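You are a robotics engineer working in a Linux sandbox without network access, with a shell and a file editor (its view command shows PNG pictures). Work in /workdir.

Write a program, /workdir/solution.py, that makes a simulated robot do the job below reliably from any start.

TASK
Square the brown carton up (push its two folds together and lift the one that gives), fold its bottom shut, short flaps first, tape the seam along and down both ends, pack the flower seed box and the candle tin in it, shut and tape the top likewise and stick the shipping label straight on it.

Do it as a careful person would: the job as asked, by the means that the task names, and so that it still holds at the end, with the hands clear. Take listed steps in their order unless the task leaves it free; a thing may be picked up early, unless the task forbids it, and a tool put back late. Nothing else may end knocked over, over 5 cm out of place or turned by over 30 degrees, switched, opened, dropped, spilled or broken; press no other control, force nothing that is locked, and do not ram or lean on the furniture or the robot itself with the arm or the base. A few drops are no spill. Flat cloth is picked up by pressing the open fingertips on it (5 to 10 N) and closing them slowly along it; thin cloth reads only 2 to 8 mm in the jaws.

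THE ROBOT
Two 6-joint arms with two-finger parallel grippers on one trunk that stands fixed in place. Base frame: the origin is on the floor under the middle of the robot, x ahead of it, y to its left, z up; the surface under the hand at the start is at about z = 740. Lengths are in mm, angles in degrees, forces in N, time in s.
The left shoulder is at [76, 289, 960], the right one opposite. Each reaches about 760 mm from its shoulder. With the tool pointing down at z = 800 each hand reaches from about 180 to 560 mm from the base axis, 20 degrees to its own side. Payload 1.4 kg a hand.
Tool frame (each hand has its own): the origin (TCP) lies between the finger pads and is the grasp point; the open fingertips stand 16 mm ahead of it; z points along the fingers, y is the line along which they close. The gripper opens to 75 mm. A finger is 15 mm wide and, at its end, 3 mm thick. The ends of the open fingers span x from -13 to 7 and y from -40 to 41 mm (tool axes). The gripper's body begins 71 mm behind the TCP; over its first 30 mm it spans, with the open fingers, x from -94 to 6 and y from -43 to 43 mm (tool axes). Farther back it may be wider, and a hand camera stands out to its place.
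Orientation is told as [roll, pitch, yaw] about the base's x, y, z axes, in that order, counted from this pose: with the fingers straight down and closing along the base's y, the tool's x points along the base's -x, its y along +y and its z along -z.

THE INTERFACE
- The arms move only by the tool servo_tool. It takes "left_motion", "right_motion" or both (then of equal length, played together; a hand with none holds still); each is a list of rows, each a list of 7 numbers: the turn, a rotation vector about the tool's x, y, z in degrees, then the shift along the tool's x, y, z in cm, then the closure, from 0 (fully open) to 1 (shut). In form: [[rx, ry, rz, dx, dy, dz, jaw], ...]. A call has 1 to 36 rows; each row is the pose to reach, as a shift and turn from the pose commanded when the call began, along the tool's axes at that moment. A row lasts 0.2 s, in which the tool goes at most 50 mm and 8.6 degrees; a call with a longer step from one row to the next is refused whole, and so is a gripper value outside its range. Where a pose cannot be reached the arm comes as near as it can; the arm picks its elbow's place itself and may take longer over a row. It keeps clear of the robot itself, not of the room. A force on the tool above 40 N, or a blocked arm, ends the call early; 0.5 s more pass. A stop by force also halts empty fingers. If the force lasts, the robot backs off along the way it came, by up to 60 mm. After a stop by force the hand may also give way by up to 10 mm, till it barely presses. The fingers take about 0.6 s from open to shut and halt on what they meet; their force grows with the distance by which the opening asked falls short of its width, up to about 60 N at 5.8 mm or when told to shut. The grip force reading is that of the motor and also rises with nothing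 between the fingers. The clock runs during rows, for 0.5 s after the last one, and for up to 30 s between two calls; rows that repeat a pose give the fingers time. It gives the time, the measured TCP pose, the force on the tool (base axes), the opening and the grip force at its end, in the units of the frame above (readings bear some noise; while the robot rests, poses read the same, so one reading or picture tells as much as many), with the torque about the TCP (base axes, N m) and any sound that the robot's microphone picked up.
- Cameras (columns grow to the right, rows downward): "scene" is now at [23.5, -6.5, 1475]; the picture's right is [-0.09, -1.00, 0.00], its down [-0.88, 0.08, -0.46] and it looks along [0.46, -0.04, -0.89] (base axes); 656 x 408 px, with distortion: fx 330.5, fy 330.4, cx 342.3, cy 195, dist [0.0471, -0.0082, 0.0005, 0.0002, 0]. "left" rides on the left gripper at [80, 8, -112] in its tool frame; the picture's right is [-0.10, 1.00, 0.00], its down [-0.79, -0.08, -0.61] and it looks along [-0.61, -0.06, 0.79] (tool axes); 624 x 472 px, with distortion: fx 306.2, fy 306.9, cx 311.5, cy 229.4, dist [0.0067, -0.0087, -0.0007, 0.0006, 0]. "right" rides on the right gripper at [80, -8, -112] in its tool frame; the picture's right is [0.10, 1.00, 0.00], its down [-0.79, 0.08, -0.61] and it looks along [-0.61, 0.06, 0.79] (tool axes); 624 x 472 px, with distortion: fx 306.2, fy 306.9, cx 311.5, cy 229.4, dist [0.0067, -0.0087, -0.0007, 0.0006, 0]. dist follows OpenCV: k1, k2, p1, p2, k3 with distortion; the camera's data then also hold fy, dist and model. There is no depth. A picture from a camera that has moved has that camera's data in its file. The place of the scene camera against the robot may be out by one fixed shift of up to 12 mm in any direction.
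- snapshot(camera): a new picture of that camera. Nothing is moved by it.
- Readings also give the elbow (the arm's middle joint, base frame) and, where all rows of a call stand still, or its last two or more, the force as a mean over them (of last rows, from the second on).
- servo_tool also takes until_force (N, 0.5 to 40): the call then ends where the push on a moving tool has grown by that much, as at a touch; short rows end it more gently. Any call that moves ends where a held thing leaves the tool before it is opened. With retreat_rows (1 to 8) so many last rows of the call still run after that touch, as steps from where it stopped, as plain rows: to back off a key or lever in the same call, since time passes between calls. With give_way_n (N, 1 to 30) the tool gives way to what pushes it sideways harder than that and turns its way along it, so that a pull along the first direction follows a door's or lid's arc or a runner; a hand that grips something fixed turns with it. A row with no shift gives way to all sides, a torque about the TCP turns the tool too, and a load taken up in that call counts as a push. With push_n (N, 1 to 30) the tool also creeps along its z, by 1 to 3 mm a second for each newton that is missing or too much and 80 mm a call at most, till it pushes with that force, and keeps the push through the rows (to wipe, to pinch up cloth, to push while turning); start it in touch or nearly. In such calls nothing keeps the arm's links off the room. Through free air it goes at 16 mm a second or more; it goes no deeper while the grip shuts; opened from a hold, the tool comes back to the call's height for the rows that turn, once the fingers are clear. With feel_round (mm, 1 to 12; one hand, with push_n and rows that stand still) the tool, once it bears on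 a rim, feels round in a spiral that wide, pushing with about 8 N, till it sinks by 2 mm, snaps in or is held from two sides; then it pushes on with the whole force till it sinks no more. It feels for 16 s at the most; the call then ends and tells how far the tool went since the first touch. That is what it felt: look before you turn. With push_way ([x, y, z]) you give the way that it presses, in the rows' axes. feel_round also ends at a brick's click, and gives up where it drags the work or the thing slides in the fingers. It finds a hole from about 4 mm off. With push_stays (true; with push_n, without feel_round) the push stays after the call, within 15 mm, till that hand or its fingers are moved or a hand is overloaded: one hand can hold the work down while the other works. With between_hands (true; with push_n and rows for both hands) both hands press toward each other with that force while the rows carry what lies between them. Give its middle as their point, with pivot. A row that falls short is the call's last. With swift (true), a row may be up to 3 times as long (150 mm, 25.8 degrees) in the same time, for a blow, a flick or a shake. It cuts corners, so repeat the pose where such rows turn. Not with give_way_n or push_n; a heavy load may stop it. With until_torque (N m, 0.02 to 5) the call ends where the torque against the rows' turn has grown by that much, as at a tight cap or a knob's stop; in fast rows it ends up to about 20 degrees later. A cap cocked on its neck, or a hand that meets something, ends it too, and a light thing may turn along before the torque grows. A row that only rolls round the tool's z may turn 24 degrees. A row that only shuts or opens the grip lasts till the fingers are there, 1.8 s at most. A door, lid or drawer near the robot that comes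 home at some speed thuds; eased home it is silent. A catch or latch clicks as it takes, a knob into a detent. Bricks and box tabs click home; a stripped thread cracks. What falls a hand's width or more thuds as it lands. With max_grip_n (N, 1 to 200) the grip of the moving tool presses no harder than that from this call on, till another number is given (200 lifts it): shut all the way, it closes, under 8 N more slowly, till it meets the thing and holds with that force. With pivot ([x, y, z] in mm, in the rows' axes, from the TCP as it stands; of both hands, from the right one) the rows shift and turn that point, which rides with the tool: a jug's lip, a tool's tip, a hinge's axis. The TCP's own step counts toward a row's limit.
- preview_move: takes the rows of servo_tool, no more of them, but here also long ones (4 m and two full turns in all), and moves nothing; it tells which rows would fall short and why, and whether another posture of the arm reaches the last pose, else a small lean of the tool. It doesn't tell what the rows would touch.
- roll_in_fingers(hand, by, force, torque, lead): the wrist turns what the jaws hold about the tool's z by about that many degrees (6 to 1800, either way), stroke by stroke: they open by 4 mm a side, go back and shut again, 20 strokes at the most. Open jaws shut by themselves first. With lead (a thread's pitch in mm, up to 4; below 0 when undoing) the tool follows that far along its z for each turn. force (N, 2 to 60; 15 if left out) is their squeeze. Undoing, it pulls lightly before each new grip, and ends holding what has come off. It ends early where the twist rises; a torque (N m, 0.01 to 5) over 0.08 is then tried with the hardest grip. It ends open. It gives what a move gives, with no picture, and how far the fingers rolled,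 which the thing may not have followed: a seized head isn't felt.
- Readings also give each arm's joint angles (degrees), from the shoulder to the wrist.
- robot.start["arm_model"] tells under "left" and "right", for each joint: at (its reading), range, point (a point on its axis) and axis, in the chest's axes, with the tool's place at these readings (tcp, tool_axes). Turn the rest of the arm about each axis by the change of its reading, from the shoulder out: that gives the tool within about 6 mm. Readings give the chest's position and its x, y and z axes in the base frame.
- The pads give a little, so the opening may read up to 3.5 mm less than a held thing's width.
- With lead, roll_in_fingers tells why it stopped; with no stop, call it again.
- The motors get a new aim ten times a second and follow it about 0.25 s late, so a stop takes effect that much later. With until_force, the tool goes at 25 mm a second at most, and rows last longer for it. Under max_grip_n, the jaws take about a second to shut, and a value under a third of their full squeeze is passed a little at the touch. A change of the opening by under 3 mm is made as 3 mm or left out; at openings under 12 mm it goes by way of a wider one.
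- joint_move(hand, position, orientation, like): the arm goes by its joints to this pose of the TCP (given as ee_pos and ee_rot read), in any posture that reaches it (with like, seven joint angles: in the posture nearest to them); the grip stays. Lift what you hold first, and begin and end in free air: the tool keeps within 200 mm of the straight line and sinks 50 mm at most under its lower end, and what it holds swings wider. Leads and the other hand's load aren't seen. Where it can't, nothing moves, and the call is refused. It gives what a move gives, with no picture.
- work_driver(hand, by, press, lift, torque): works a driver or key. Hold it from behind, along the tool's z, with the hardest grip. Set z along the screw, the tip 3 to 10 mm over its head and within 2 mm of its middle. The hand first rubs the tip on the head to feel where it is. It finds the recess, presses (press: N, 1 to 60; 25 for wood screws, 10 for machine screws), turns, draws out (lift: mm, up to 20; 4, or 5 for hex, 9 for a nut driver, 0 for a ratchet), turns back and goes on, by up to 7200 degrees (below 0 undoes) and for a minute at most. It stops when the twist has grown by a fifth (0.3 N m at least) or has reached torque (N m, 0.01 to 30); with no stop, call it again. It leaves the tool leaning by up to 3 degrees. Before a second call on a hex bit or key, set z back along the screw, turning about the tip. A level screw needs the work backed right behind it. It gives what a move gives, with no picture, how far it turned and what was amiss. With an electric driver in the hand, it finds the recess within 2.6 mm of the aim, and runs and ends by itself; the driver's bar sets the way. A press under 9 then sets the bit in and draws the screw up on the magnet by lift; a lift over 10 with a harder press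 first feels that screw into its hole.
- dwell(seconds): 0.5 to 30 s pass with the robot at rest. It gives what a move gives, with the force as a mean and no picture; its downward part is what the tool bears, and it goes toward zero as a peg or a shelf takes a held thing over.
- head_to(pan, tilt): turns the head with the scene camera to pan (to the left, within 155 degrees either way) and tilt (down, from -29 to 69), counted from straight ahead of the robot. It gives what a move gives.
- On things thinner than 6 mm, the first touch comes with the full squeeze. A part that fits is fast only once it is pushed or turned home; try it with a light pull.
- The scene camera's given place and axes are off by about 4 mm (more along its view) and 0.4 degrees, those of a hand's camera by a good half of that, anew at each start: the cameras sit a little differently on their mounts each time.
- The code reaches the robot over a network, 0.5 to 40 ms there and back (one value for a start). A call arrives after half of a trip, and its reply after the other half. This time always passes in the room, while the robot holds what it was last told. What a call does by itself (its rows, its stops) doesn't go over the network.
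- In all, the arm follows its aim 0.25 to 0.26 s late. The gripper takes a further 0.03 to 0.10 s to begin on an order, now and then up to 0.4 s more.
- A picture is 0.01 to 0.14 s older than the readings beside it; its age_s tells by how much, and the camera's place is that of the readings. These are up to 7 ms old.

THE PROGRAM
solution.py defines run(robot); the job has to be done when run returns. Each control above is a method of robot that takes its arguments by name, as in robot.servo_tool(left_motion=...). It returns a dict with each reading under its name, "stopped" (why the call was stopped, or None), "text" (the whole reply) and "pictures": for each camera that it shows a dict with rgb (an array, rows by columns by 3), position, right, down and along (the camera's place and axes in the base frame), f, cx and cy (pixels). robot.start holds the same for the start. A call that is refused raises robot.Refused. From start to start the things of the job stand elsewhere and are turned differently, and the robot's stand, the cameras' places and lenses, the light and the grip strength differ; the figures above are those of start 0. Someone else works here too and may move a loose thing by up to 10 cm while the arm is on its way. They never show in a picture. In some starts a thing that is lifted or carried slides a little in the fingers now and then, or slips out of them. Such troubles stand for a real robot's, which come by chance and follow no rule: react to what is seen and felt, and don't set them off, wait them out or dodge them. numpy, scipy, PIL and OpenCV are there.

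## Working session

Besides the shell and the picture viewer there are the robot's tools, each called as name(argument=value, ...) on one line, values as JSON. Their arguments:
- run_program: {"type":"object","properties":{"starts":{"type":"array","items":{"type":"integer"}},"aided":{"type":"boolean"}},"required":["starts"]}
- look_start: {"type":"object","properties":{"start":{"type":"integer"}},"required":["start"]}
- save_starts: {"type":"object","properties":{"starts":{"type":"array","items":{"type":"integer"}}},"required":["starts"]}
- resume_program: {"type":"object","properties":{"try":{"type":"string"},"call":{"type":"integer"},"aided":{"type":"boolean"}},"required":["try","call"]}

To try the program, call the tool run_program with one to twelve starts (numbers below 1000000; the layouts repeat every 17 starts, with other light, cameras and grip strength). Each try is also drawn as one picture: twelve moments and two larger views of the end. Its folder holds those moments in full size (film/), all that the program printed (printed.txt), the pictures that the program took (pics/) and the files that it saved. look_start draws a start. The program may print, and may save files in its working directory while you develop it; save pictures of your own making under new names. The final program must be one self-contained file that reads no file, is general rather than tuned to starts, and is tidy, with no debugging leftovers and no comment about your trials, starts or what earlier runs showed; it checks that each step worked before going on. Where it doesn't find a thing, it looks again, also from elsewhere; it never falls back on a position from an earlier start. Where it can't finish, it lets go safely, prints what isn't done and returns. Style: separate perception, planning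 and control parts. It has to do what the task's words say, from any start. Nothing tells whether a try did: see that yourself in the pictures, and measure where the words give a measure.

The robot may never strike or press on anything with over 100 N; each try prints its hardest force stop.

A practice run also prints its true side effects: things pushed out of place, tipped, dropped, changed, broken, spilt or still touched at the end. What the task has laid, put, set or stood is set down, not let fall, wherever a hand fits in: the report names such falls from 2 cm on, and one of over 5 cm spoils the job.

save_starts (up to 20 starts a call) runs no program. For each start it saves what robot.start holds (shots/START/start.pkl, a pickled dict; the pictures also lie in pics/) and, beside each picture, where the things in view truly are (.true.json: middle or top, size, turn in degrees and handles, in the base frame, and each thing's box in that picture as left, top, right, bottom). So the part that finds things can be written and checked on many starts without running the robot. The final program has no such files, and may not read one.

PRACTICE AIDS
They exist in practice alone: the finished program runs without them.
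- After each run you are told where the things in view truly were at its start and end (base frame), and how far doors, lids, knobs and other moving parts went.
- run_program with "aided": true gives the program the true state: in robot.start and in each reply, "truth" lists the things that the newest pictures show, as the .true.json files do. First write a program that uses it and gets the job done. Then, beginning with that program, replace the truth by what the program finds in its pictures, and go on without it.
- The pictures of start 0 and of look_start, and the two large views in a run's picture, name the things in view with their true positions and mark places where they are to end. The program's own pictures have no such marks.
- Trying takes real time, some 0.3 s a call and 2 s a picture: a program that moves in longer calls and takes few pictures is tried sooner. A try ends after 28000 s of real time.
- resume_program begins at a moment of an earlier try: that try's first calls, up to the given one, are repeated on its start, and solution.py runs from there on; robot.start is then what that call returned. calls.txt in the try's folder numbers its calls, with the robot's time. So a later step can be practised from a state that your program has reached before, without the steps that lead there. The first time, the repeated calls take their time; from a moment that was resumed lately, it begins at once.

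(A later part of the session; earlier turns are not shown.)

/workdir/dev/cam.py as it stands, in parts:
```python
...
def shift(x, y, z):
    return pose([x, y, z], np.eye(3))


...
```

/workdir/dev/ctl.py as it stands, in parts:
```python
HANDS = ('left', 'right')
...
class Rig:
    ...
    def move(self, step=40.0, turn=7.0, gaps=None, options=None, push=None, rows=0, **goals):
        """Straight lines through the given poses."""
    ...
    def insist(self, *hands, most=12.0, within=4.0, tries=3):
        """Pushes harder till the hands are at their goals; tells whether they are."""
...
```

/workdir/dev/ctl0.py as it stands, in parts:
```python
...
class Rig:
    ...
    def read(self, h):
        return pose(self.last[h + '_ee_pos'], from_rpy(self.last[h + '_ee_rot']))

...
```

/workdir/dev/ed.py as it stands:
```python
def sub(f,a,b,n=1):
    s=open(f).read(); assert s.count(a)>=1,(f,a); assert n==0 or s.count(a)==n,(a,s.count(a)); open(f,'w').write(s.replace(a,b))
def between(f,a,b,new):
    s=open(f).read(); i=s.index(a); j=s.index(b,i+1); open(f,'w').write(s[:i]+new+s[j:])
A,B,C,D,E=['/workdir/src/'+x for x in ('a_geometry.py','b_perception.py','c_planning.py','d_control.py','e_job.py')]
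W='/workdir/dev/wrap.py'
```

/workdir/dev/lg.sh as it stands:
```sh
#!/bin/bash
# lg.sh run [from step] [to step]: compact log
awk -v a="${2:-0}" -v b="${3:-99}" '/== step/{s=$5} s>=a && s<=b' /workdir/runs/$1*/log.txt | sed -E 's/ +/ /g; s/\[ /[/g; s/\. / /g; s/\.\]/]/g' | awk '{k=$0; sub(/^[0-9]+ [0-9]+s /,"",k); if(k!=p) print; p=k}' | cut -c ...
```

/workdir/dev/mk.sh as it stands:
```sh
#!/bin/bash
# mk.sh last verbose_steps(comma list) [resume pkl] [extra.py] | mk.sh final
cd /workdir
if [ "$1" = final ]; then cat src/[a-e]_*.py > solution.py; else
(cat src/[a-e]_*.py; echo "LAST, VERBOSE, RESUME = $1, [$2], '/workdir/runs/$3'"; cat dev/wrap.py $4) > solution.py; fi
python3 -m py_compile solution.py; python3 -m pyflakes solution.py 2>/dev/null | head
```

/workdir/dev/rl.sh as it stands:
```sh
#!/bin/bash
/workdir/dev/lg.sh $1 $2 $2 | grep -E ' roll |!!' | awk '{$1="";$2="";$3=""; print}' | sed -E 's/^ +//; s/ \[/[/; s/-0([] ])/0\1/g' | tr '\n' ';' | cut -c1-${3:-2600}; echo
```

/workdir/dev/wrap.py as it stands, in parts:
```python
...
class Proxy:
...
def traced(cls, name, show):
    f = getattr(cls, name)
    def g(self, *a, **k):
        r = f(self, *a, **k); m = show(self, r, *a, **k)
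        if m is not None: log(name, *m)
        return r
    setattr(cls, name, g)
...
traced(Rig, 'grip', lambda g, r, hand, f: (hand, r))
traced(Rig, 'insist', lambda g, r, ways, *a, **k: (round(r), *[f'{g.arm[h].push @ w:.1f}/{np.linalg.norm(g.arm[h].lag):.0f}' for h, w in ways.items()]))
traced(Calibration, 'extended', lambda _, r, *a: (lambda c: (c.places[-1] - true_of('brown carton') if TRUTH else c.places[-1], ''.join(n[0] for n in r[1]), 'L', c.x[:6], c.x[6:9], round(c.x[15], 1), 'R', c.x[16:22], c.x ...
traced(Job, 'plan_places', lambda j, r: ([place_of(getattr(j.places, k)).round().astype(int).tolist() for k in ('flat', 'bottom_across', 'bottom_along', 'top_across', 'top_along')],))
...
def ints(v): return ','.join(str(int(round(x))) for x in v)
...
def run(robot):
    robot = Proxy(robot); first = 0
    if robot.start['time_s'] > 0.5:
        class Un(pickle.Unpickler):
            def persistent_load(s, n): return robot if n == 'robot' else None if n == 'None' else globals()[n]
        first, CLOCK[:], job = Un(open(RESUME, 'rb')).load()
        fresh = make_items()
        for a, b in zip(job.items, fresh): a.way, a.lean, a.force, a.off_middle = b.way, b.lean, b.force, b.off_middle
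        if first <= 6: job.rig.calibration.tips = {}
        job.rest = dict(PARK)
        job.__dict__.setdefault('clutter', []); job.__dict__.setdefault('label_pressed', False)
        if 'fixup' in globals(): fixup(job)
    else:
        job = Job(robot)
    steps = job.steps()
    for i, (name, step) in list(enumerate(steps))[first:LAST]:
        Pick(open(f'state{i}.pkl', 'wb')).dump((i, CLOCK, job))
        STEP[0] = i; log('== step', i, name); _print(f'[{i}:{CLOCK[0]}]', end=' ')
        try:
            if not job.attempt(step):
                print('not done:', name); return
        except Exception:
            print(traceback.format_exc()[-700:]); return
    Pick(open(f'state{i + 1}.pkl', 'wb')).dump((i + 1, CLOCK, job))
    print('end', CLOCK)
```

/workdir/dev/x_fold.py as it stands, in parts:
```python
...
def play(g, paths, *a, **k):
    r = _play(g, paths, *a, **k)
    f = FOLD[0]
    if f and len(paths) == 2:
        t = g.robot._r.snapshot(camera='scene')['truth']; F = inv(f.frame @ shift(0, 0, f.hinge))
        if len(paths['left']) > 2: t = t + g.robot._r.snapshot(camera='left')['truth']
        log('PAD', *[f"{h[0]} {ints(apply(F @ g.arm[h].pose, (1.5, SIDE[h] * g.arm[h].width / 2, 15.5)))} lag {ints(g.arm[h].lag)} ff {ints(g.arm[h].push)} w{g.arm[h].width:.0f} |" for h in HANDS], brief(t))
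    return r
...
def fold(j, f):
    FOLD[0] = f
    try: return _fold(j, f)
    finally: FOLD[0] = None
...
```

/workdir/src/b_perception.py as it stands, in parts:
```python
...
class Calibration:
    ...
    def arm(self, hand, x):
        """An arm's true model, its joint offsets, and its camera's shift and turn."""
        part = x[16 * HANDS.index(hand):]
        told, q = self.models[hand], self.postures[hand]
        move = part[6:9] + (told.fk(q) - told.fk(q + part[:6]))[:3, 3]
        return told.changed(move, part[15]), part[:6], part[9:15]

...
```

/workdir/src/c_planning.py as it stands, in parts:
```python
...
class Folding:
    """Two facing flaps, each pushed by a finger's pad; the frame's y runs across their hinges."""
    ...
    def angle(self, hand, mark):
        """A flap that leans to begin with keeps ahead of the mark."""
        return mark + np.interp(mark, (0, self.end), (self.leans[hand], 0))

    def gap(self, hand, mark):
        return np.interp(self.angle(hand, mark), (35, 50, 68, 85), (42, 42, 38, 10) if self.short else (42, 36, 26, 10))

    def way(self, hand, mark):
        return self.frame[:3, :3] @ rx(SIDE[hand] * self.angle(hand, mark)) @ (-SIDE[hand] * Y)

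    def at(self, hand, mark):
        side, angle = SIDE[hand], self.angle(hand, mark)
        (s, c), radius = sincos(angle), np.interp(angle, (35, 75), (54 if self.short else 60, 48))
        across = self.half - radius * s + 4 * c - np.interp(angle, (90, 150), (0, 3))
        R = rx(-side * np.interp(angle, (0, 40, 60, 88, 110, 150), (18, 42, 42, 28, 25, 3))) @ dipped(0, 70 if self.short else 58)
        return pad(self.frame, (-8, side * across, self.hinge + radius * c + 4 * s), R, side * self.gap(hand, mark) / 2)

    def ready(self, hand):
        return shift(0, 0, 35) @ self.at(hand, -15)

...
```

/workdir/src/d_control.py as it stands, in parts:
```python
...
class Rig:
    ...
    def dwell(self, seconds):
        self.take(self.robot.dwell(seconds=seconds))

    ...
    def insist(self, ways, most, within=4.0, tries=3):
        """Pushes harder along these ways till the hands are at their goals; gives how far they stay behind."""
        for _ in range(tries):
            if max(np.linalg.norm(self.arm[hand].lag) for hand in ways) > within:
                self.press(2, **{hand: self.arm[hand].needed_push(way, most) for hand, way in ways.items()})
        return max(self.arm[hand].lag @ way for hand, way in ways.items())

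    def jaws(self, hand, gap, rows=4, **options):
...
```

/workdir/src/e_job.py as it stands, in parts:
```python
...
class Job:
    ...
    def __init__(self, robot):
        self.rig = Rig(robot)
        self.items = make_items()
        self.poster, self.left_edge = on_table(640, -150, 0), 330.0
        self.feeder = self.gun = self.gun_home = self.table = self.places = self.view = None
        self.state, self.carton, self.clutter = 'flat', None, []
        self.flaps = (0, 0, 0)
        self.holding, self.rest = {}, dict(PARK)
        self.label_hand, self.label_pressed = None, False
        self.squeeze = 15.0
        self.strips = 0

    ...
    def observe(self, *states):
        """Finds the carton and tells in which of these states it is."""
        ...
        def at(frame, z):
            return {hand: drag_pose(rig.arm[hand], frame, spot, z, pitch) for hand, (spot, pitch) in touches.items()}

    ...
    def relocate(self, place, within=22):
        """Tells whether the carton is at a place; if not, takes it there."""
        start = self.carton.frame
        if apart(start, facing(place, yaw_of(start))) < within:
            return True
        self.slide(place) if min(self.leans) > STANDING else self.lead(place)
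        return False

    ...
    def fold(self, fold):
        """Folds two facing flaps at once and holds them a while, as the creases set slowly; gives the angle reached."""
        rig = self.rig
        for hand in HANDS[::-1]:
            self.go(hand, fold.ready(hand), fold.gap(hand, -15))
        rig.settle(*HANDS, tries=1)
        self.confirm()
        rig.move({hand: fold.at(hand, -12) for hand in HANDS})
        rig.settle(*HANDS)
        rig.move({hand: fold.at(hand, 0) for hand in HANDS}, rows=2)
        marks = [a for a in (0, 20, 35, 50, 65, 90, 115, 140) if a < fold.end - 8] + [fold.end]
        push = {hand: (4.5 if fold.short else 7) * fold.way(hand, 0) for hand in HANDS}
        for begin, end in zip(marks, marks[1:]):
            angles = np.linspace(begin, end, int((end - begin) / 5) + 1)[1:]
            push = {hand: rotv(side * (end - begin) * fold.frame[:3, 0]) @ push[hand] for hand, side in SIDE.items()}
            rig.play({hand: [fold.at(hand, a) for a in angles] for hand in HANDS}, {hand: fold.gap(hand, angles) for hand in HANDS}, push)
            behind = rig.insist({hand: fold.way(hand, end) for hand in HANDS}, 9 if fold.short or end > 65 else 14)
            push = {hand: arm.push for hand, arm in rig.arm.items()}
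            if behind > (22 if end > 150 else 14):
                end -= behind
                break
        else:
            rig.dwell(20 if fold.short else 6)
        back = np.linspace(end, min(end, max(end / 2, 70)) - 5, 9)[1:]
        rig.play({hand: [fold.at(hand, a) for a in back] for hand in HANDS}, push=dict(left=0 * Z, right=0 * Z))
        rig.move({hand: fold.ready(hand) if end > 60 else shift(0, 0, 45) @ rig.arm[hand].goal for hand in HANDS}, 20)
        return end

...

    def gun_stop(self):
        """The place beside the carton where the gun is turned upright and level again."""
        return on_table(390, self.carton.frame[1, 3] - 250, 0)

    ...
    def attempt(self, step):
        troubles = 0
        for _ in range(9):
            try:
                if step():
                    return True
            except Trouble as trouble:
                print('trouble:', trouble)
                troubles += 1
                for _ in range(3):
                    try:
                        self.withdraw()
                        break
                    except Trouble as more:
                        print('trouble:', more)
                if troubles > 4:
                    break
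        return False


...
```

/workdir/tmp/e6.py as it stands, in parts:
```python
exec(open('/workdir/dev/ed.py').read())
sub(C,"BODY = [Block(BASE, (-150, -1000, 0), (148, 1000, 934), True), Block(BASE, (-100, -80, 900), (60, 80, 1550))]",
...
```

```bash
cd /workdir && dev/lg.sh 086_start48 9 9 | cut -d' ' -f3- | sed 's/PAD //' | head -40
```

```text
== step 9 fold the bottom shut
pic w=91 c[317, -124, 866] y-89 t90
find carton [394 -125.1 -89.5] [90 3 5 -3] q0.88
l -7,127,87 lag -1,1,-1 ff 0,0,0 w42 | r -8,-128,86 lag 0,0,0 ff 0,0,0 w42 | FT=2 w=91 c[317, -124, 866] y-89 t90
pic FT=2 w=91 c[317, -124, 866] y-89 t90
refit q0.80 d1
l -8,126,48 lag -1,-1,4 ff 0,0,0 w42 | r -9,-125,52 lag 1,0,0 ff 0,0,0 w42 | FT=2 w=91 c[317, -124, 866] y-89 t90
l -8,114,60 lag 0,0,-6 ff 0,0,0 w42 | r -7,-113,54 lag -1,-1,0 ff 0,0,0 w42 | w=91 c[317, -127, 866] y-89 t90
l -8,95,56 lag 0,0,-4 ff 0,-4,-2 w42 | r -8,-99,53 lag 0,3,-1 ff 0,4,-2 w42 | LB=18 RB=15 w=91 c[317, -127, 866] y-89 t90
insist 3 4.5/4 4.5/3
l -9,83,50 lag 1,-1,-3 ff 0,-4,-3 w42 | r -9,-85,48 lag 1,2,-1 ff 0,4,-3 w42 | LB=31 RB=32 w=91 c[317, -127, 866] y-89 t90
insist 2 4.5/3 4.5/3
l -8,72,40 lag 0,0,-3 ff 0,-3,-3 w42 | r -9,-73,37 lag 1,0,-1 ff 0,3,-3 w42 | LB=47 RB=50 w=91 c[317, -127, 866] y-89 t90
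insist 2 4.5/3 4.5/1
l -8,63,27 lag 0,3,-3 ff 0,-2,-4 w39 | r -9,-65,26 lag 1,-2,-2 ff 0,2,-4 w39 | LB=62 RB=65 w=90 c[318, -127, 866] y-89 t90
l -8,63,27 lag 0,4,-3 ff 0,-1,-5 w39 | r -9,-65,25 lag 1,-2,-1 ff 0,2,-4 w39 | LB=63 RB=66 w=90 c[318, -127, 866] y-89 t90
l -8,64,26 lag 0,3,-1 ff 0,-1,-5 w39 | r -9,-65,24 lag 1,-2,0 ff 0,2,-5 w39 | LB=64 RB=67 w=90 c[318, -127, 866] y-89 t90
insist 0 4.9/3 4.8/2
l -8,63,5 lag 0,0,-1 ff 0,1,-5 w12 | r -9,-62,0 lag 1,1,4 ff 0,-1,-5 w9 | LB=87 RB=95 w=90 c[318, -126, 866] y-89 t90
l -8,64,2 lag 0,-1,2 ff 0,1,-5 w12 | r -9,-63,0 lag 1,1,4 ff 0,-1,-4 w9 | LB=90 RB=95 w=90 c[318, -126, 866] y-89 t90
l -8,64,2 lag 0,-2,2 ff 0,1,-5 w10 | r -9,-62,0 lag 1,1,4 ff -1,-2,-3 w9 | LB=91 RB=95 w=90 c[318, -126, 866] y-89 t90
l -9,63,2 lag 1,-1,2 ff 0,1,-4 w10 | r -9,-63,0 lag 1,1,4 ff -1,-2,-2 w9 | LB=91 RB=95 w=90 c[317, -126, 866] y-89 t90
insist -2 4.5/3 1.7/4
l -8,67,-16 lag 0,-4,-1 ff 0,3,-4 w10 | r -9,-64,-12 lag 1,1,-4 ff -1,-3,-1 w9 | LB=112 RB=110 w=90 c[317, -126, 866] y-89 t90
l -8,67,-16 lag 0,-4,0 ff 0,2,-4 w10 | r -9,-64,-15 lag 1,1,-2 ff 0,-1,-2 w9 | LB=113 RB=112 w=90 c[317, -126, 866] y-89 t90
insist 1 4.4/4 2.3/2
l -8,76,-31 lag 0,-3,-3 ff 0,3,-3 w10 | r -8,-73,-29 lag 0,0,-5 ff 0,-2,-1 w9 | LB=134 RB=131 w=90 c[318, -126, 866] y-89 t90
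l -8,77,-33 lag 0,-4,-1 ff 0,2,-4 w10 | r -8,-73,-30 lag 0,0,-4 ff 1,-1,-3 w9 | LB=137 RB=132 w=90 c[318, -126, 866] y-89 t90
insist 2 4.3/4 2.9/4
l -8,84,-38 lag 0,1,-5 ff 0,4,-3 w10 | r -7,-80,-38 lag -1,-5,-5 ff 1,-2,-3 w9 | LB=146 RB=143 w=90 c[318, -126, 866] y-89 t90
l -8,85,-39 lag 0,0,-4 ff 1,3,-4 w10 | r -7,-80,-38 lag -1,-5,-5 ff 1,-2,-4 w9 | LB=147 RB=143 w=90 c[318, -126, 866] y-89 t90
l -8,85,-39 lag 0,0,-4 ff 1,3,-5 w10 | r -6,-80,-39 lag -2,-4,-4 ff 1,-3,-5 w9 | LB=147 RB=143 w=90 c[318, -126, 866] y-89 t90
l -8,85,-39 lag 0,0,-4 ff 1,3,-5 w10 | r -7,-81,-39 lag -1,-4,-4 ff 1,-4,-5 w9 | LB=147 RB=144 w=90 c[318, -126, 866] y-89 t90
insist 5 5.0/4 5.6/6
l -9,56,26 lag 1,2,-4 ff 0,0,0 w10 | r -7,-57,26 lag -1,0,-3 ff 0,0,0 w9 | LB=90 RB=87 w=90 c[317, -126, 866] y-89 t90
l -7,113,95 lag -1,0,-4 ff 0,0,0 w10 | r -7,-111,95 lag -1,-1,-3 ff 0,0,0 w9 | LB=90 RB=87 w=90 c[317, -126, 866] y-89 t90
!! not done: fold the bottom shut
```

```bash
cd /workdir && cat > tmp/e.py <<'E'
exec(open('/workdir/dev/ed.py').read())
between(C,'    def gap(self, hand, mark):','    def way(self','''    def gap(self, hand, mark):
        """The jaws are wide open while the flap's edge passes the inner finger, then make room for the other hand."""
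        return np.interp(self.angle(hand, mark), *(((90, 125), (40, 10)) if self.short else ((35, 50, 68, 85), (42, 35, 28, 20))))

    def roll(self, angle):
        return np.interp(angle, *(((0, 80, 110, 150), (12, 28, 25, 3)) if self.short else ((0, 35, 57, 88), (12, 19, 38, 28))))

''')
sub(C,'np.interp(angle, (0, 40, 60, 88, 110, 150), (18, 42, 42, 28, 25, 3))','self.roll(angle)')
between(E,'''            behind = rig.insist({hand: fold.way''','    def gun_stop(self','''            ways = {hand: fold.way(hand, end) for hand in HANDS}
            rig.insist(ways, 9 if fold.short or end > 65 else 14)
            push = {hand: arm.push for hand, arm in rig.arm.items()}
            behind = np.array([rig.arm[hand].lag @ ways[hand] for hand in HANDS])
            if behind.max() > (22 if end > 150 else 14):
                back = {hand: fold.at(hand, min(end - lag, 35)) for hand, lag in zip(HANDS, behind)}
                rig.move(back, 8, rows=5, gaps=dict.fromkeys(HANDS, 35), push=dict.fromkeys(HANDS, 0 * Z))
                rig.move({hand: shift(0, 0, 50) @ back[hand] for hand in HANDS}, 12)
                return False, [0.6 * max(fold.angle(hand, end) - lag - 8, 0) for hand, lag in zip(HANDS, behind)]
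        rig.dwell(20 if fold.short else 6)
        rig.play({hand: [fold.at(hand, a) for a in np.linspace(fold.end, 70, 9)[1:]] for hand in HANDS},
                 dict.fromkeys(HANDS, 10), dict.fromkeys(HANDS, 0 * Z))
        rig.move({hand: fold.ready(hand) for hand in HANDS}, 20)
        return True, (70, 70) if fold.short else (48, 48)

    def fold_end(self, upright):
        self.observe('upright' if upright else 'inverted')
        across, along = (self.places.top_across, self.places.top_along) if upright else (self.places.bottom_across, self.places.bottom_along)
        if min(self.flaps) > 45 and min(self.leans) > 25:
            self.short_leans, self.strips = (0, 0), 0
            return True
        if not self.flaps[0]:
            if self.relocate(across):
                done, self.short_leans = self.fold(Folding(self.carton.frame, True, upright, self.short_leans))
                self.flaps = (88 * done, 0, 0)
        elif self.relocate(along):
            _, leans = self.fold(Folding(self.carton.frame, False, upright, self.leans))
            self.flaps = (88, *leans) if min(leans) > 3 else (0, 0, 0)
        return False

''')
sub(E,'''        """Folds two facing flaps at once and holds them a while, as the creases set slowly; gives the angle reached."""''',
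'''        """Folds two facing flaps at once and holds them, as the creases set slowly; tells if it did, and their angles."""''')
sub(E,"        self.flaps = (0, 0, 0)\n        self.holding","        self.flaps, self.short_leans = (0, 0, 0), (0, 0)\n        self.holding")
sub(D,'''till the hands are at their goals; gives how far they stay behind."""''','''till the hands are at their goals."""''')
sub(D,'''        return max(self.arm[hand].lag @ way for hand, way in ways.items())
''','')
sub(E,"for _ in range(9):","for _ in range(14):")
sub(W,"job.__dict__.setdefault('clutter', [])","job.__dict__.setdefault('clutter', []); job.__dict__.setdefault('short_leans', (0, 0))")
between(W,"traced(Rig, 'insist'","traced(Calibration","traced(Rig, 'insist', lambda g, r, ways, *a, **k: [f'{g.arm[h].push @ w:.0f}N {g.arm[h].lag @ w:.0f}/{ints(g.arm[h].lag)}' for h, w in ways.items()])\n")
E
python3 tmp/e.py; dev/rl.sh 085_start44 10 900; dev/lg.sh 085_start44 10 10 | grep -B3 -A3 STOP | cut -c1-150; for s in 44 47 48 49; do dev/lg.sh 085_start$s 7 7 | grep "play L.*R" | sed -n 5,11p | sed -E 's/.*\| R [^ ]* lag//; s/\|//' | tr '\n' ';'; echo; done; dev/lg.sh 085_start47 14 14 | grep -B4 STOP
```

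```text
trouble: stopped in row 1 (right hand): the force on the tool passed its limit at 40 N (the readings are from after the stop);122 -52[131 2 -49];125 -52[127 2 -49];125 -42[124 -1 -42];125 -32[123 -1 -32] r;125 -22[123 0 -23] r;125 -12[123 0 -11];127 -10[129 -1 -8];127 16[128 0 17];102 16[104 1 15];102 9[103 -1 9];102 9[102 -1 7] r;90 9[86 0 8] r;78 9[74 0 7] r;66 9[63 0 7];58 9[55 1 7] r;46 9[41 1 7];34 9[28 0 7] r;22 9[16 0 7] r;10 9[5 0 6];-2 9[-6 0 6] r;-14 9[-17 0 6] r;-26 9[-30 1 6];-38 9[-42 0 6] r;-50 9[-54 0 6] r;-62 9[-66 0 6];-74 9[-79 0 6] r;-76 9[-81 0 6];-88 9[-92 0 6] r;-100 9[-105 0 4];-102 16[-102 0 13];-133 16[-131 1 15];-133 -17[-131 -1 -19];-120 -17[-123 1 -25];-123 -18[-119 0 -16] r;-123 -26[-119 0 -24] r;-123 -35[-119 0 -32];-123 -44[-119 1 -41];-123 -53[-120 1 -49] r;-123 -60[-120 1 -57];-123 -60[-120 -2 -62] s;-140 -55[-140 0 -60];

418 513s refit q0.80 d10
418 513s approach right tape gun [452.3 -557.5 13.8]
424 516s refit q0.66 d2
430 519s STOP stopped in row 1 (right hand): the force on the tool passed its limit at 40 N (the readings are from after the stop); the commanded pose
431 520s !! trouble: stopped in row 1 (right hand): the force on the tool passed its limit at 40 N (the readings are from after the stop)
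438 526s pic BB=51 FB=50 RB=97 w=89 c[431, -54, 866] y-180 t90
438 526s find carton [429.6 -133.6 -0.8] [90 79 51 51] q0.87
 1,-2,0 F 4,-13,0 ; -1,4,3 F 1,-6,0 ; -10,21,3 F 4,-8,1 ; -4,5,-1 F 3,-4,2 ; -5,1,-6 F 1,-2,2 ;
 -3,-2,-11 F 2,-7,4 ; -2,-6,-4 F 1,-13,0 ; -2,-1,-1 F 1,-12,1 ; -4,6,2 F 2,-8,0 ; -8,24,3 F 1,-10,1 ; -5,6,-3 F 2,-3,2 ; -4,1,-7 F 2,-3,3 ;
 -1,-6,-3 F 0,-16,0 ; 0,-1,0 F 0,-13,0 ; -2,6,0 F 1,-7,0 ; -7,22,0 F 1,-10,2 ; -5,7,-2 F 1,-4,2 ; -8,4,-7 F 2,-3,2 ;
 -2,-1,-1 F -2,-13,0 ; -4,4,0 F 0,-7,0 ; -4,9,2 F 0,-5,2 ; -5,6,0 F 1,-3,1 ; -8,3,-5 F 0,-1,2 ;
865 892s find carton [356.5 -82.6 -89 ] [91 86 4 -2] q0.87
870 901s pic FB=90 LT=91 w=89 c[434, -80, 792] y-90 t90
870 901s refit q0.85 d2
874 906s grip right 3.1
876 910s STOP stopped in row 19 (right hand): the held thing left the tool; the commanded pose is now the measured one
```

```bash
cd /workdir && sed -n 424,433p runs/085_start44/calls.txt; dev/lg.sh 085_start44 10 10 | sed -n 1,16p | cut -c1-120; grep -h FORCE runs/08*/log.txt | head; grep -c "passed its limit" runs/0[78]*/log.txt | grep -v ":0"
```

```text
424 516.2 s snapshot
425 516.3 s preview_move
426 517.4 s servo_tool
427 517.5 s preview_move
428 518.4 s servo_tool
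429 518.4 s preview_move
430 519.3 s servo_tool
431 520.1 s joint_move
432 520.1 s preview_move
433 521.4 s servo_tool
407 504s == step 10 tape the bottom
407 504s find carton [429.9 -133.6 -0.7] [90 77 51 50] q0.87
407 504s find tape gun [443 -560.2 13.7] [] q0.75
418 513s refit q0.80 d10
418 513s approach right tape gun [452.3 -557.5 13.8]
424 516s refit q0.66 d2
430 519s STOP stopped in row 1 (right hand): the force on the tool passed its limit at 40 N (the readings are from after
431 520s !! trouble: stopped in row 1 (right hand): the force on the tool passed its limit at 40 N (the readings are fro
438 526s pic BB=51 FB=50 RB=97 w=89 c[431, -54, 866] y-180 t90
438 526s find carton [429.6 -133.6 -0.8] [90 79 51 51] q0.87
438 526s find tape gun [451 -561.9 14.2] [] q0.73
444 532s refit q0.79 d9
444 532s approach right tape gun [459.5 -559 14.4]
450 536s refit q0.69 d4
456 540s grip right 21.9
474 560s pic BB=51 FB=50 LB=88 RB=97 w=89 c[431, -54, 866] y-180 t90
runs/074_start22/log.txt:2
runs/081_start44/log.txt:2
runs/085_start44/log.txt:2
```

```bash
cd /workdir; dev/mk.sh 17 11
```

```text
(no output)
```

run_program(starts=[48,49,51,52,55,57], aided=true)

```text
start 48: the program ran to its end; ended at 1500 s after 1486 calls; force stops 0; side effects: none; picture: runs/087_start48/film.png
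truly, at the start (base frame, mm): flower seed box middle [502.0, 65.0, 760.0], turned -51.0 degrees; brown carton inside top [506.0, -318.0, 818.0], turned -115.0 degrees; candle tin middle [425.0, -84.0, 761.0], turned -43.0 degrees; shipping label middle [657.0, 19.0, 815.0], turned -95.0 degrees; brown carton front bottom flap middle [466.0, -300.0, 742.0], turned to 0.0 degrees (shut 90.0, open 0.0); brown carton left bottom flap middle [484.0, -270.0, 748.0], turned to 0.0 degrees (shut 90.0, open 0.0); brown carton back bottom flap middle [404.0, -436.0, 751.0], turned to 0.0 degrees (shut 90.0, open 0.0); brown carton right bottom flap middle [393.0, -470.0, 744.0], turned to -0.0 degrees (shut 90.0, open 0.0); brown carton left wall middle [561.0, -305.0, 748.0], turned to 2.0 degrees (shut 90.0, open 0.0); brown carton back wall middle [484.0, -473.0, 751.0], turned to 178.0 degrees (shut 90.0, open 0.0); spare tape roll middle [485.0, 255.0, 764.0], turned -90.0 degrees; brown carton left top flap middle [639.0, -340.0, 748.0], turned to 0.0 degrees (shut 90.0, open 0.0); brown carton front top flap middle [628.0, -374.0, 742.0], turned to 0.0 degrees (shut 90.0, open 0.0); brown carton back top flap middle [565.0, -510.0, 751.0], turned to 0.0 degrees (shut 90.0, open 0.0)
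truly, at the end (base frame, mm): brown carton middle [457.0, -184.0, 792.0], turned -166.0 degrees; candle tin middle [420.0, -93.0, 766.0], turned 136.0 degrees; shipping label middle [446.0, -137.0, 845.0], turned -76.0 degrees; spare tape roll middle [485.0, 255.0, 764.0], turned -90.0 degrees; brown carton back wall middle [414.0, -36.0, 793.0], turned to 92.1 degrees (shut 90.0, open 0.0); brown carton right wall middle [327.0, -137.0, 792.0], turned to 87.9 degrees (shut 90.0, open 0.0)
truly, parts that move: brown carton front bottom flap turns from 90 (shut) to 0 (open) degrees: 0 at the start, -1.1 to 90.3 on the way, 90 at the end; brown carton left bottom flap turns from 90 (shut) to 0 (open) degrees: 0 at the start, 0 to 145.5 on the way, 89.7 at the end; brown carton back bottom flap turns from 90 (shut) to 0 (open) degrees: 0 at the start, -12.7 to 90.3 on the way, 90 at the end; brown carton right bottom flap turns from 90 (shut) to 0 (open) degrees: -0 at the start, -0 to 143.8 on the way, 89.8 at the end; brown carton left wall turns from 90 (shut) to 0 (open) degrees: 2 at the start, 2 to 135 on the way, 87.9 at the end; brown carton back wall turns from 90 (shut) to 0 (open) degrees: 178 at the start, 45 to 178 on the way, 92.1 at the end; brown carton left top flap turns from 90 (shut) to 0 (open) degrees: 0 at the start, 0 to 143.4 on the way, 89.9 at the end; brown carton front top flap turns from 90 (shut) to 0 (open) degrees: 0 at the start, -0.3 to 90.3 on the way, 90.3 at the end
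[0:0] [1:6] [2:51] [3:51] [4:123] [5:164] [6:212] [7:260] [8:313] [9:337] [10:491] [11:699] [12:767] [13:811] [14:859] [15:993] [16:1161] end [1486, 1499.8]

start 49: the program ran to its end; ended at 1186 s after 1200 calls; force stops 0; side effects: none; picture: runs/087_start49/film.png
truly, at the start (base frame, mm): brown carton middle [369.0, -47.0, 742.0], turned -66.0 degrees; flower seed box middle [374.0, 279.0, 760.0], turned -20.0 degrees; brown carton inside top [329.0, -65.0, 818.0], turned -66.0 degrees; candle tin middle [447.0, 159.0, 761.0], turned -176.0 degrees; shipping label middle [537.0, 191.0, 815.0], turned -100.0 degrees; brown carton left bottom flap middle [277.0, -50.0, 748.0], turned to 0.0 degrees (shut 90.0, open 0.0); brown carton front bottom flap middle [288.0, -83.0, 742.0], turned to 0.0 degrees (shut 90.0, open 0.0); brown carton left wall middle [355.0, -15.0, 748.0], turned to 2.0 degrees (shut 90.0, open 0.0); brown carton back bottom flap middle [350.0, -220.0, 751.0], turned to 0.0 degrees (shut 90.0, open 0.0); brown carton back wall middle [431.0, -183.0, 751.0], turned to 178.0 degrees (shut 90.0, open 0.0); brown carton left top flap middle [432.0, 20.0, 748.0], turned to 0.0 degrees (shut 90.0, open 0.0); brown carton front top flap middle [450.0, -10.0, 742.0], turned to 0.0 degrees (shut 90.0, open 0.0); spare tape roll middle [385.0, 405.0, 764.0], turned -90.0 degrees; brown carton back top flap middle [512.0, -147.0, 751.0], turned to 0.0 degrees (shut 90.0, open 0.0); label feeder middle [563.0, 187.0, 777.0], turned -100.0 degrees; spare printer roll middle [605.0, 375.0, 780.0], turned -90.0 degrees
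truly, at the end (base frame, mm): brown carton middle [447.0, -183.0, 792.0], turned -166.0 degrees; shipping label middle [419.0, -81.0, 845.0], turned -75.0 degrees; spare tape roll middle [385.0, 405.0, 764.0], turned -90.0 degrees; green tape gun middle [461.0, -532.0, 769.0], turned -11.0 degrees; spare tape roll middle [465.0, -705.0, 764.0], turned -90.0 degrees; label feeder middle [563.0, 187.0, 777.0], turned -100.0 degrees; brown carton back wall middle [407.0, -34.0, 792.0], turned to 91.8 degrees (shut 90.0, open 0.0); brown carton right wall middle [318.0, -135.0, 792.0], turned to 88.2 degrees (shut 90.0, open 0.0); brown carton right top flap middle [355.0, -125.0, 839.0], turned to 90.0 degrees (shut 90.0, open 0.0)
truly, parts that move: brown carton left bottom flap turns from 90 (shut) to 0 (open) degrees: 0 at the start, 0 to 143.3 on the way, 89.7 at the end; brown carton front bottom flap turns from 90 (shut) to 0 (open) degrees: 0 at the start, -1.8 to 90.3 on the way, 90 at the end; brown carton left wall turns from 90 (shut) to 0 (open) degrees: 2 at the start, 2 to 135 on the way, 88.2 at the end; brown carton back bottom flap turns from 90 (shut) to 0 (open) degrees: 0 at the start, -8.5 to 90.3 on the way, 90 at the end; brown carton back wall turns from 90 (shut) to 0 (open) degrees: 178 at the start, 45 to 178 on the way, 91.8 at the end; brown carton left top flap turns from 90 (shut) to 0 (open) degrees: 0 at the start, 0 to 146.6 on the way, 90 at the end; brown carton front top flap turns from 90 (shut) to 0 (open) degrees: 0 at the start, -0.5 to 90.3 on the way, 90.2 at the end; brown carton back top flap turns from 90 (shut) to 0 (open) degrees: 0 at the start, -0.7 to 90.3 on the way, 90.3 at the end
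[0:0] [1:6] [2:53] [3:53] [4:53] [5:94] [6:142] [7:188] [8:241] [9:267] [10:437] [11:612] [12:678] [13:722] [14:768] [15:924] [16:1090] end [1200, 1186.1]

start 51: the program ran to its end; ended at 1234 s after 1264 calls; force stops 0; side effects: none; picture: runs/087_start51/film.png
truly, at the start (base frame, mm): brown carton middle [381.0, -168.0, 742.0], turned -89.0 degrees; flower seed box middle [248.0, -14.0, 760.0], turned 103.0 degrees; brown carton inside top [337.0, -169.0, 818.0], turned -89.0 degrees; candle tin middle [320.0, 88.0, 761.0], turned -126.0 degrees; shipping label middle [522.0, 143.0, 815.0], turned -114.0 degrees; brown carton left wall middle [381.0, -133.0, 748.0], turned to 2.0 degrees (shut 90.0, open 0.0); brown carton left bottom flap middle [296.0, -135.0, 748.0], turned to 0.0 degrees (shut 90.0, open 0.0); brown carton front bottom flap middle [292.0, -170.0, 742.0], turned to 0.0 degrees (shut 90.0, open 0.0); brown carton left top flap middle [466.0, -132.0, 748.0], turned to 0.0 degrees (shut 90.0, open 0.0); brown carton back wall middle [384.0, -318.0, 751.0], turned to 178.0 degrees (shut 90.0, open 0.0); brown carton front top flap middle [470.0, -167.0, 742.0], turned to 0.0 degrees (shut 90.0, open 0.0); brown carton back bottom flap middle [295.0, -320.0, 751.0], turned to 0.0 degrees (shut 90.0, open 0.0); brown carton back top flap middle [473.0, -317.0, 751.0], turned to 0.0 degrees (shut 90.0, open 0.0); label feeder middle [546.0, 132.0, 777.0], turned -114.0 degrees; spare tape roll middle [335.0, 405.0, 764.0], turned -90.0 degrees; green tape gun middle [359.0, -524.0, 769.0], turned 16.0 degrees
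truly, at the end (base frame, mm): brown carton middle [458.0, -181.0, 792.0], turned -166.0 degrees; shipping label middle [437.0, -89.0, 845.0], turned -76.0 degrees; spare tape roll middle [335.0, 405.0, 764.0], turned -90.0 degrees; green tape gun middle [358.0, -524.0, 769.0], turned 17.0 degrees; spare tape roll middle [415.0, -705.0, 764.0], turned -90.0 degrees; spare printer roll middle [555.0, 375.0, 780.0], turned -90.0 degrees; label feeder middle [546.0, 132.0, 777.0], turned -114.0 degrees; brown carton back wall middle [417.0, -33.0, 792.0], turned to 91.7 degrees (shut 90.0, open 0.0); brown carton back top flap middle [427.0, -70.0, 843.0], turned to 90.3 degrees (shut 90.0, open 0.0); brown carton right wall middle [329.0, -134.0, 792.0], turned to 88.3 degrees (shut 90.0, open 0.0)
truly, parts that move: brown carton left wall turns from 90 (shut) to 0 (open) degrees: 2 at the start, 2 to 135 on the way, 88.3 at the end; brown carton left bottom flap turns from 90 (shut) to 0 (open) degrees: 0 at the start, 0 to 146.5 on the way, 89.7 at the end; brown carton front bottom flap turns from 90 (shut) to 0 (open) degrees: 0 at the start, -0.6 to 90.3 on the way, 90 at the end; brown carton left top flap turns from 90 (shut) to 0 (open) degrees: 0 at the start, 0 to 147.4 on the way, 90 at the end; brown carton back wall turns from 90 (shut) to 0 (open) degrees: 178 at the start, 45 to 178 on the way, 91.7 at the end; brown carton front top flap turns from 90 (shut) to 0 (open) degrees: 0 at the start, -0.9 to 90.3 on the way, 90.2 at the end; brown carton back bottom flap turns from 90 (shut) to 0 (open) degrees: 0 at the start, -12 to 90.3 on the way, 90 at the end; brown carton back top flap turns from 90 (shut) to 0 (open) degrees: 0 at the start, -4.6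 to 90.3 on the way, 90.3 at the end
[0:0] [1:6] [2:51] [3:51] [4:92] trouble: the candle tin has been moved
trouble: stopped in row 6 (left hand): the held thing left the tool
[5:189] [6:213] [7:259] [8:312] [9:336] [10:468] trouble: stopped in row 32 (right hand): the held thing left the tool
[11:671] [12:735] [13:781] [14:831] [15:955] trouble: stopped in row 26 (right hand): the held thing left the tool
[16:1157] end [1264, 1234.1]

start 52: the program ran to its end; ended at 238 s after 209 calls; force stops 0; side effects: none; picture: runs/087_start52/film.png
truly, at the start (base frame, mm): brown carton middle [474.0, -265.0, 742.0], turned -75.0 degrees; flower seed box middle [502.0, -58.0, 760.0], turned -146.0 degrees; brown carton inside top [431.0, -277.0, 818.0], turned -75.0 degrees; candle tin middle [560.0, 66.0, 761.0], turned 85.0 degrees; shipping label middle [673.0, 47.0, 815.0], turned -116.0 degrees; brown carton left bottom flap middle [383.0, -254.0, 748.0], turned to 0.0 degrees (shut 90.0, open 0.0); brown carton front bottom flap middle [389.0, -289.0, 742.0], turned to 0.0 degrees (shut 90.0, open 0.0); brown carton left wall middle [465.0, -231.0, 748.0], turned to 2.0 degrees (shut 90.0, open 0.0); brown carton back bottom flap middle [428.0, -433.0, 751.0], turned to 0.0 degrees (shut 90.0, open 0.0); brown carton left top flap middle [547.0, -209.0, 748.0], turned to 0.0 degrees (shut 90.0, open 0.0); brown carton front top flap middle [560.0, -242.0, 742.0], turned to 0.0 degrees (shut 90.0, open 0.0); brown carton back wall middle [514.0, -410.0, 751.0], turned to 178.0 degrees (shut 90.0, open 0.0); spare tape roll middle [485.0, 255.0, 764.0], turned -90.0 degrees; brown carton back top flap middle [600.0, -386.0, 751.0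], turned to 0.0 degrees (shut 90.0, open 0.0)
truly, at the end (base frame, mm): brown carton middle [474.0, -265.0, 742.0], turned -75.0 degrees; flower seed box middle [555.0, -53.0, 760.0], turned -147.0 degrees; brown carton inside top [431.0, -277.0, 818.0], turned -75.0 degrees; candle tin middle [560.0, 66.0, 761.0], turned 85.0 degrees; shipping label middle [673.0, 47.0, 815.0], turned -116.0 degrees; brown carton back bottom flap middle [428.0, -433.0, 751.0], turned to 0.0 degrees (shut 90.0, open 0.0); brown carton right bottom flap middle [441.0, -466.0, 744.0], turned to -0.0 degrees (shut 90.0, open 0.0); spare tape roll middle [485.0, 255.0, 764.0], turned -90.0 degrees; brown carton front bottom flap middle [389.0, -289.0, 742.0], turned to 0.0 degrees (shut 90.0, open 0.0); brown carton left bottom flap middle [383.0, -254.0, 748.0], turned to 0.0 degrees (shut 90.0, open 0.0); brown carton back wall middle [514.0, -410.0, 751.0], turned to 178.0 degrees (shut 90.0, open 0.0); green tape gun middle [519.0, -593.0, 769.0], turned 9.0 degrees
truly, parts that move: brown carton left bottom flap turns from 90 (shut) to 0 (open) degrees: 0 at the start, 0 to 0 on the way, 0 at the end; brown carton front bottom flap turns from 90 (shut) to 0 (open) degrees: 0 at the start, 0 to 0 on the way, 0 at the end; brown carton left wall turns from 90 (shut) to 0 (open) degrees: 2 at the start, 2 to 2 on the way, 2 at the end; brown carton back bottom flap turns from 90 (shut) to 0 (open) degrees: 0 at the start, 0 to 0 on the way, 0 at the end; brown carton left top flap turns from 90 (shut) to 0 (open) degrees: 0 at the start, 0 to 0 on the way, 0 at the end; brown carton front top flap turns from 90 (shut) to 0 (open) degrees: 0 at the start, 0 to 0 on the way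, 0 at the end; brown carton back wall turns from 90 (shut) to 0 (open) degrees: 178 at the start, 178 to 178 on the way, 178 at the end; brown carton back top flap turns from 90 (shut) to 0 (open) degrees: 0 at the start, 0 to 0 on the way, 0 at the end
[0:0] [1:6] [2:52] [3:52] trouble: the left hand is held up by something
trouble: the flower seed box has been moved
trouble: the flower seed box has been moved
trouble: the flower seed box has been moved
trouble: the flower seed box has been moved
not done: set the flower seed box aside

start 55: the program ran to its end; ended at 761 s after 633 calls; force stops 0; side effects: none; picture: runs/087_start55/film.png
truly, at the start (base frame, mm): brown carton middle [399.0, -160.0, 742.0], turned -95.0 degrees; flower seed box middle [315.0, 69.0, 760.0], turned 167.0 degrees; brown carton inside top [355.0, -156.0, 818.0], turned -95.0 degrees; candle tin middle [388.0, 216.0, 761.0], turned 12.0 degrees; shipping label middle [567.0, 91.0, 815.0], turned -122.0 degrees; brown carton left bottom flap middle [318.0, -117.0, 748.0], turned to 0.0 degrees (shut 90.0, open 0.0); brown carton front bottom flap middle [311.0, -152.0, 742.0], turned to 0.0 degrees (shut 90.0, open 0.0); brown carton left wall middle [402.0, -125.0, 748.0], turned to 2.0 degrees (shut 90.0, open 0.0); brown carton back bottom flap middle [297.0, -301.0, 751.0], turned to 0.0 degrees (shut 90.0, open 0.0); brown carton back wall middle [385.0, -310.0, 751.0], turned to 178.0 degrees (shut 90.0, open 0.0); brown carton left top flap middle [487.0, -133.0, 748.0], turned to 0.0 degrees (shut 90.0, open 0.0); brown carton front top flap middle [488.0, -169.0, 742.0], turned to 0.0 degrees (shut 90.0, open 0.0); spare tape roll middle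 [385.0, 355.0, 764.0], turned -90.0 degrees; label feeder middle [589.0, 77.0, 777.0], turned -122.0 degrees; brown carton back top flap middle [473.0, -318.0, 751.0], turned to 0.0 degrees (shut 90.0, open 0.0); spare printer roll middle [605.0, 325.0, 780.0], turned -90.0 degrees
truly, at the end (base frame, mm): brown carton middle [417.0, -64.0, 866.0], turned -172.0 degrees; flower seed box middle [287.0, 178.0, 760.0], turned -179.0 degrees; brown carton inside top [428.0, -140.0, 911.0], turned -172.0 degrees; candle tin middle [388.0, 216.0, 761.0], turned 12.0 degrees; shipping label middle [567.0, 91.0, 815.0], turned -122.0 degrees; spare tape roll middle [385.0, 355.0, 764.0], turned -90.0 degrees; green tape gun middle [468.0, -521.0, 769.0], turned 5.0 degrees; brown carton right wall middle [316.0, -156.0, 866.0], turned to 88.7 degrees (shut 90.0, open 0.0); brown carton back wall middle [436.0, -217.0, 866.0], turned to 91.3 degrees (shut 90.0, open 0.0); brown carton right bottom flap middle [354.0, -151.0, 915.0], turned to 88.1 degrees (shut 90.0, open 0.0); brown carton back bottom flap middle [431.0, -186.0, 940.0], turned to 53.2 degrees (shut 90.0, open 0.0); spare tape roll middle [465.0, -755.0, 764.0], turned -90.0 degrees; brown carton right top flap middle [316.0, -156.0, 782.0], turned to -0.0 degrees (shut 90.0, open 0.0); brown carton back top flap middle [436.0, -217.0, 778.0], turned to -0.6 degrees (shut 90.0, open 0.0); brown carton front bottom flap middle [421.0, -92.0, 943.0], turned to 47.4 degrees (shut 90.0, open 0.0)
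truly, parts that move: brown carton left bottom flap turns from 90 (shut) to 0 (open) degrees: 0 at the start, 0 to 144.1 on the way, 87.8 at the end; brown carton front bottom flap turns from 90 (shut) to 0 (open) degrees: 0 at the start, -1 to 90.3 on the way, 47.4 at the end; brown carton left wall turns from 90 (shut) to 0 (open) degrees: 2 at the start, 2 to 135 on the way, 88.7 at the end; brown carton back bottom flap turns from 90 (shut) to 0 (open) degrees: 0 at the start, -14.4 to 90.3 on the way, 53.2 at the end; brown carton back wall turns from 90 (shut) to 0 (open) degrees: 178 at the start, 45 to 178 on the way, 91.3 at the end; brown carton left top flap turns from 90 (shut) to 0 (open) degrees: 0 at the start, 0 to 7 on the way, 1.2 at the end; brown carton front top flap turns from 90 (shut) to 0 (open) degrees: 0 at the start, -9.4 to 7.4 on the way, 1.1 at the end; brown carton back top flap turns from 90 (shut) to 0 (open) degrees: 0 at the start, -6.2 to 12.2 on the way, -0.6 at the end
[0:0] [1:6] [2:51] [3:51] [4:88] [5:88] [6:110] [7:155] [8:202] [9:222] trouble: the left hand is held up by something
trouble: the left hand is held up by something
trouble: the right hand is held up by something
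trouble: the right hand is held up by something
trouble: the right hand is held up by something
not done: fold the bottom shut

start 57: the program ran to its end; ended at 1114 s after 1096 calls; force stops 0; side effects: none; picture: runs/087_start57/film.png
truly, at the start (base frame, mm): brown carton middle [407.0, -192.0, 742.0], turned -107.0 degrees; flower seed box middle [256.0, -60.0, 760.0], turned -85.0 degrees; brown carton inside top [365.0, -178.0, 818.0], turned -107.0 degrees; candle tin middle [313.0, 134.0, 761.0], turned 113.0 degrees; shipping label middle [433.0, 127.0, 815.0], turned -54.0 degrees; brown carton left bottom flap middle [337.0, -133.0, 748.0], turned to 0.0 degrees (shut 90.0, open 0.0); brown carton front bottom flap middle [322.0, -165.0, 742.0], turned to 0.0 degrees (shut 90.0, open 0.0); brown carton left wall middle [418.0, -158.0, 748.0], turned to 2.0 degrees (shut 90.0, open 0.0); brown carton back bottom flap middle [278.0, -308.0, 751.0], turned to 0.0 degrees (shut 90.0, open 0.0); brown carton left top flap middle [499.0, -183.0, 748.0], turned to 0.0 degrees (shut 90.0, open 0.0); brown carton back wall middle [363.0, -335.0, 751.0], turned to 178.0 degrees (shut 90.0, open 0.0); brown carton front top flap middle [492.0, -218.0, 742.0], turned to 0.0 degrees (shut 90.0, open 0.0); brown carton back top flap middle [448.0, -361.0, 751.0], turned to 0.0 degrees (shut 90.0, open 0.0); label feeder middle [454.0, 143.0, 777.0], turned -54.0 degrees; spare tape roll middle [385.0, 305.0, 764.0], turned -90.0 degrees; leaflet middle [711.0, -185.0, 873.0], turned -95.0 degrees
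truly, at the end (base frame, mm): brown carton middle [452.0, -183.0, 792.0], turned -167.0 degrees; shipping label middle [429.0, -83.0, 845.0], turned -77.0 degrees; spare tape roll middle [385.0, 305.0, 764.0], turned -90.0 degrees; label feeder middle [454.0, 143.0, 777.0], turned -54.0 degrees; green tape gun middle [503.0, -528.0, 769.0], turned 12.0 degrees; brown carton back wall middle [412.0, -35.0, 792.0], turned to 92.0 degrees (shut 90.0, open 0.0); spare printer roll middle [605.0, 275.0, 780.0], turned -90.0 degrees
truly, parts that move: brown carton left bottom flap turns from 90 (shut) to 0 (open) degrees: 0 at the start, 0 to 143.3 on the way, 89.7 at the end; brown carton front bottom flap turns from 90 (shut) to 0 (open) degrees: 0 at the start, -2.3 to 90.3 on the way, 90 at the end; brown carton left wall turns from 90 (shut) to 0 (open) degrees: 2 at the start, 2 to 135 on the way, 88 at the end; brown carton back bottom flap turns from 90 (shut) to 0 (open) degrees: 0 at the start, -11.1 to 90.3 on the way, 90 at the end; brown carton left top flap turns from 90 (shut) to 0 (open) degrees: 0 at the start, 0 to 148.8 on the way, 90.3 at the end; brown carton back wall turns from 90 (shut) to 0 (open) degrees: 178 at the start, 45 to 178 on the way, 92 at the end; brown carton front top flap turns from 90 (shut) to 0 (open) degrees: 0 at the start, -0.8 to 90.3 on the way, 90.2 at the end; brown carton back top flap turns from 90 (shut) to 0 (open) degrees: 0 at the start, -0.8 to 90.3 on the way, 90.3 at the end
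[0:0] [1:6] [2:51] [3:51] [4:92] [5:92] [6:120] [7:167] [8:216] [9:238] [10:380] [11:547] [12:611] [13:653] [14:699] [15:821] [16:989] end [1096, 1114.2]
```

```bash
cd /workdir; dev/lg.sh 087_start55 9 9 | grep -v refit | cut -d' ' -f1,3- | cut -c1-120 | sed -n 12,62p; echo; dev/lg.sh 087_start52 3 3 | cut -d' ' -f1,3- | cut -c1-140 | head -24
```

```text
285 pic LB=88 RB=88 w=88 c[332, -113, 866] y-89 t90
285 find carton [407.7 -115.8 -88.9] [88 88 2 -1] q0.92
294 pic LB=88 RB=88 w=88 c[332, -113, 866] y-89 t90
298 grip right 3.1
307 pic RB=88 w=88 c[434, -49, 866] y-179 t90
307 find carton [430.5 -127.3 0.4] [88 87 -2 2] q0.85
314 pic LB=87 RB=88 w=88 c[434, -49, 866] y-179 t90
328 insist 6N -3/1,4,-3 6N -2/-1,-3,-2
330 insist 6N 3/1,-1,-4 6N 2/-1,0,-2
338 insist 10N 2/0,-11,7 7N -0/2,6,5
346 insist 14N 3/-3,9,-8 0N -11/13,-8,8
354 insist 9N 29/-11,12,-29 2N 0/2,-4,0
363 pic BB=45 RB=88 w=88 c[432, -96, 866] y-178 t90
363 find carton [430.2 -174.8 1.7] [88 83 14 44] q0.87
370 pic BB=45 FB=11 LB=88 RB=88 w=88 c[432, -96, 866] y-178 t90
374 grip right 3.1
383 pic BB=45 FB=12 RB=88 w=88 c[433, -56, 866] y-180 t90
383 find carton [429.3 -134.4 0.2] [89 84 11 53] q0.88
390 pic BB=45 FB=12 LB=88 RB=88 w=88 c[433, -56, 866] y-180 t90
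404 insist 2N -2/2,1,4 0N -6/5,1,7
412 insist 6N 2/-2,-6,3 0N -1/2,0,2
420 insist 9N 5/-4,-2,-5 2N 3/-2,0,-3
428 insist 14N 10/-4,5,-13 3N -0/-4,0,0
436 insist 9N 30/-7,8,-30 3N -1/-2,1,1
445 pic BB=52 RB=89 w=88 c[437, -94, 866] y178 t90
445 find carton [430 -172 -2] [88 84 20 52] q0.88
453 settle ('left', '325,-96,886', 'lag', '-27,30,-67', '51,16,121,-25,84,45') ('right', '320,-241,886', 'lag', '16,-3,1
453 !! trouble: the left hand is held up by something
466 pic BB=52 RB=88 w=89 c[430, -114, 866] y-162 t90
466 find carton [450.9 -188.8 18.2] [90 87 21 51] q0.89
474 settle ('left', '326,-153,886', 'lag', '-13,18,-49', '62,23,109,-12,109,64') ('right', '371,-292,886', 'lag', '4,2,3
474 !! trouble: the left hand is held up by something
487 pic BB=52 RB=88 w=89 c[442, -121, 866] y-165 t90
487 find carton [459.4 -197.4 15.1] [90 81 16 51] q0.87
496 pic BB=52 FB=15 LB=87 RB=88 w=89 c[442, -121, 866] y-165 t90
500 grip right 3.1
509 pic BB=52 FB=15 RB=88 w=89 c[432, -54, 866] y-180 t90
509 find carton [429.9 -132.7 0.5] [90 80 14 53] q0.88
516 pic BB=52 FB=15 LB=87 RB=88 w=89 c[432, -54, 866] y-180 t90
530 insist 1N -3/3,0,6 0N -6/6,1,7
538 insist 3N 2/-1,-4,2 0N 0/-1,0,0
546 insist 6N 3/-2,1,-5 2N 2/-3,0,-2
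554 insist 11N 11/-4,5,-14 3N -2/-2,-1,2
562 insist 9N 29/-7,9,-29 3N -1/-1,1,1
571 pic BB=53 FB=22 RB=89 w=88 c[434, -73, 866] y-178 t90
571 find carton [433 -151.9 1.8] [89 83 24 59] q0.87
579 settle ('left', '323,-82,886', 'lag', '-12,11,-20', '51,15,125,-19,88,48') ('right', '328,-228,886', 'lag', '-9,-7,-
579 !! trouble: the right hand is held up by something
592 pic BB=53 RB=90 w=87 c[411, -65, 866] y-172 t90
592 find carton [417.2 -143.1 8 ] [88 83 51 53] q0.87
600 settle ('left', '301,-86,886', 'lag', '6,-6,14', '57,14,130,-15,96,54') ('right', '321,-230,886', 'lag', '-3,-9,-15'

52 == step 3 set the flower seed box aside
52 find flower seed box [503.1 -57.9 35 ] [] q0.86 true [502 -58 -146]
52 best_grip left flower seed box 9.2
52 best_grip right flower seed box 14.9
63 refit q0.86 d54
72 refit q0.82 d7
72 approach left flower seed box [558.2 -59.4 32.3]
76 settle ('left', '542,-70,806', 'lag', '20,-17,15', '42,77,23,69,88,-108')
76 !! trouble: the left hand is held up by something
83 pic w=2 c[474, -265, 742] y-75 t0
83 find flower seed box [555.7 -52.8 33.4] [] q0.89 true [555 -53 -147]
83 best_grip left flower seed box 8.3
83 best_grip right flower seed box 13.5
93 refit q0.69 d31
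99 refit q0.75 d33
109 refit q0.70 d30
109 !! trouble: the flower seed box has been moved
116 pic w=2 c[474, -265, 742] y-75 t0
116 find flower seed box [556 -52.8 33.5] [] q0.89 true [555 -53 -147]
116 best_grip left flower seed box 8.1
116 best_grip right flower seed box 13.4
124 refit q0.65 d36
135 refit q0.79 d40
140 refit q0.65 d38
```

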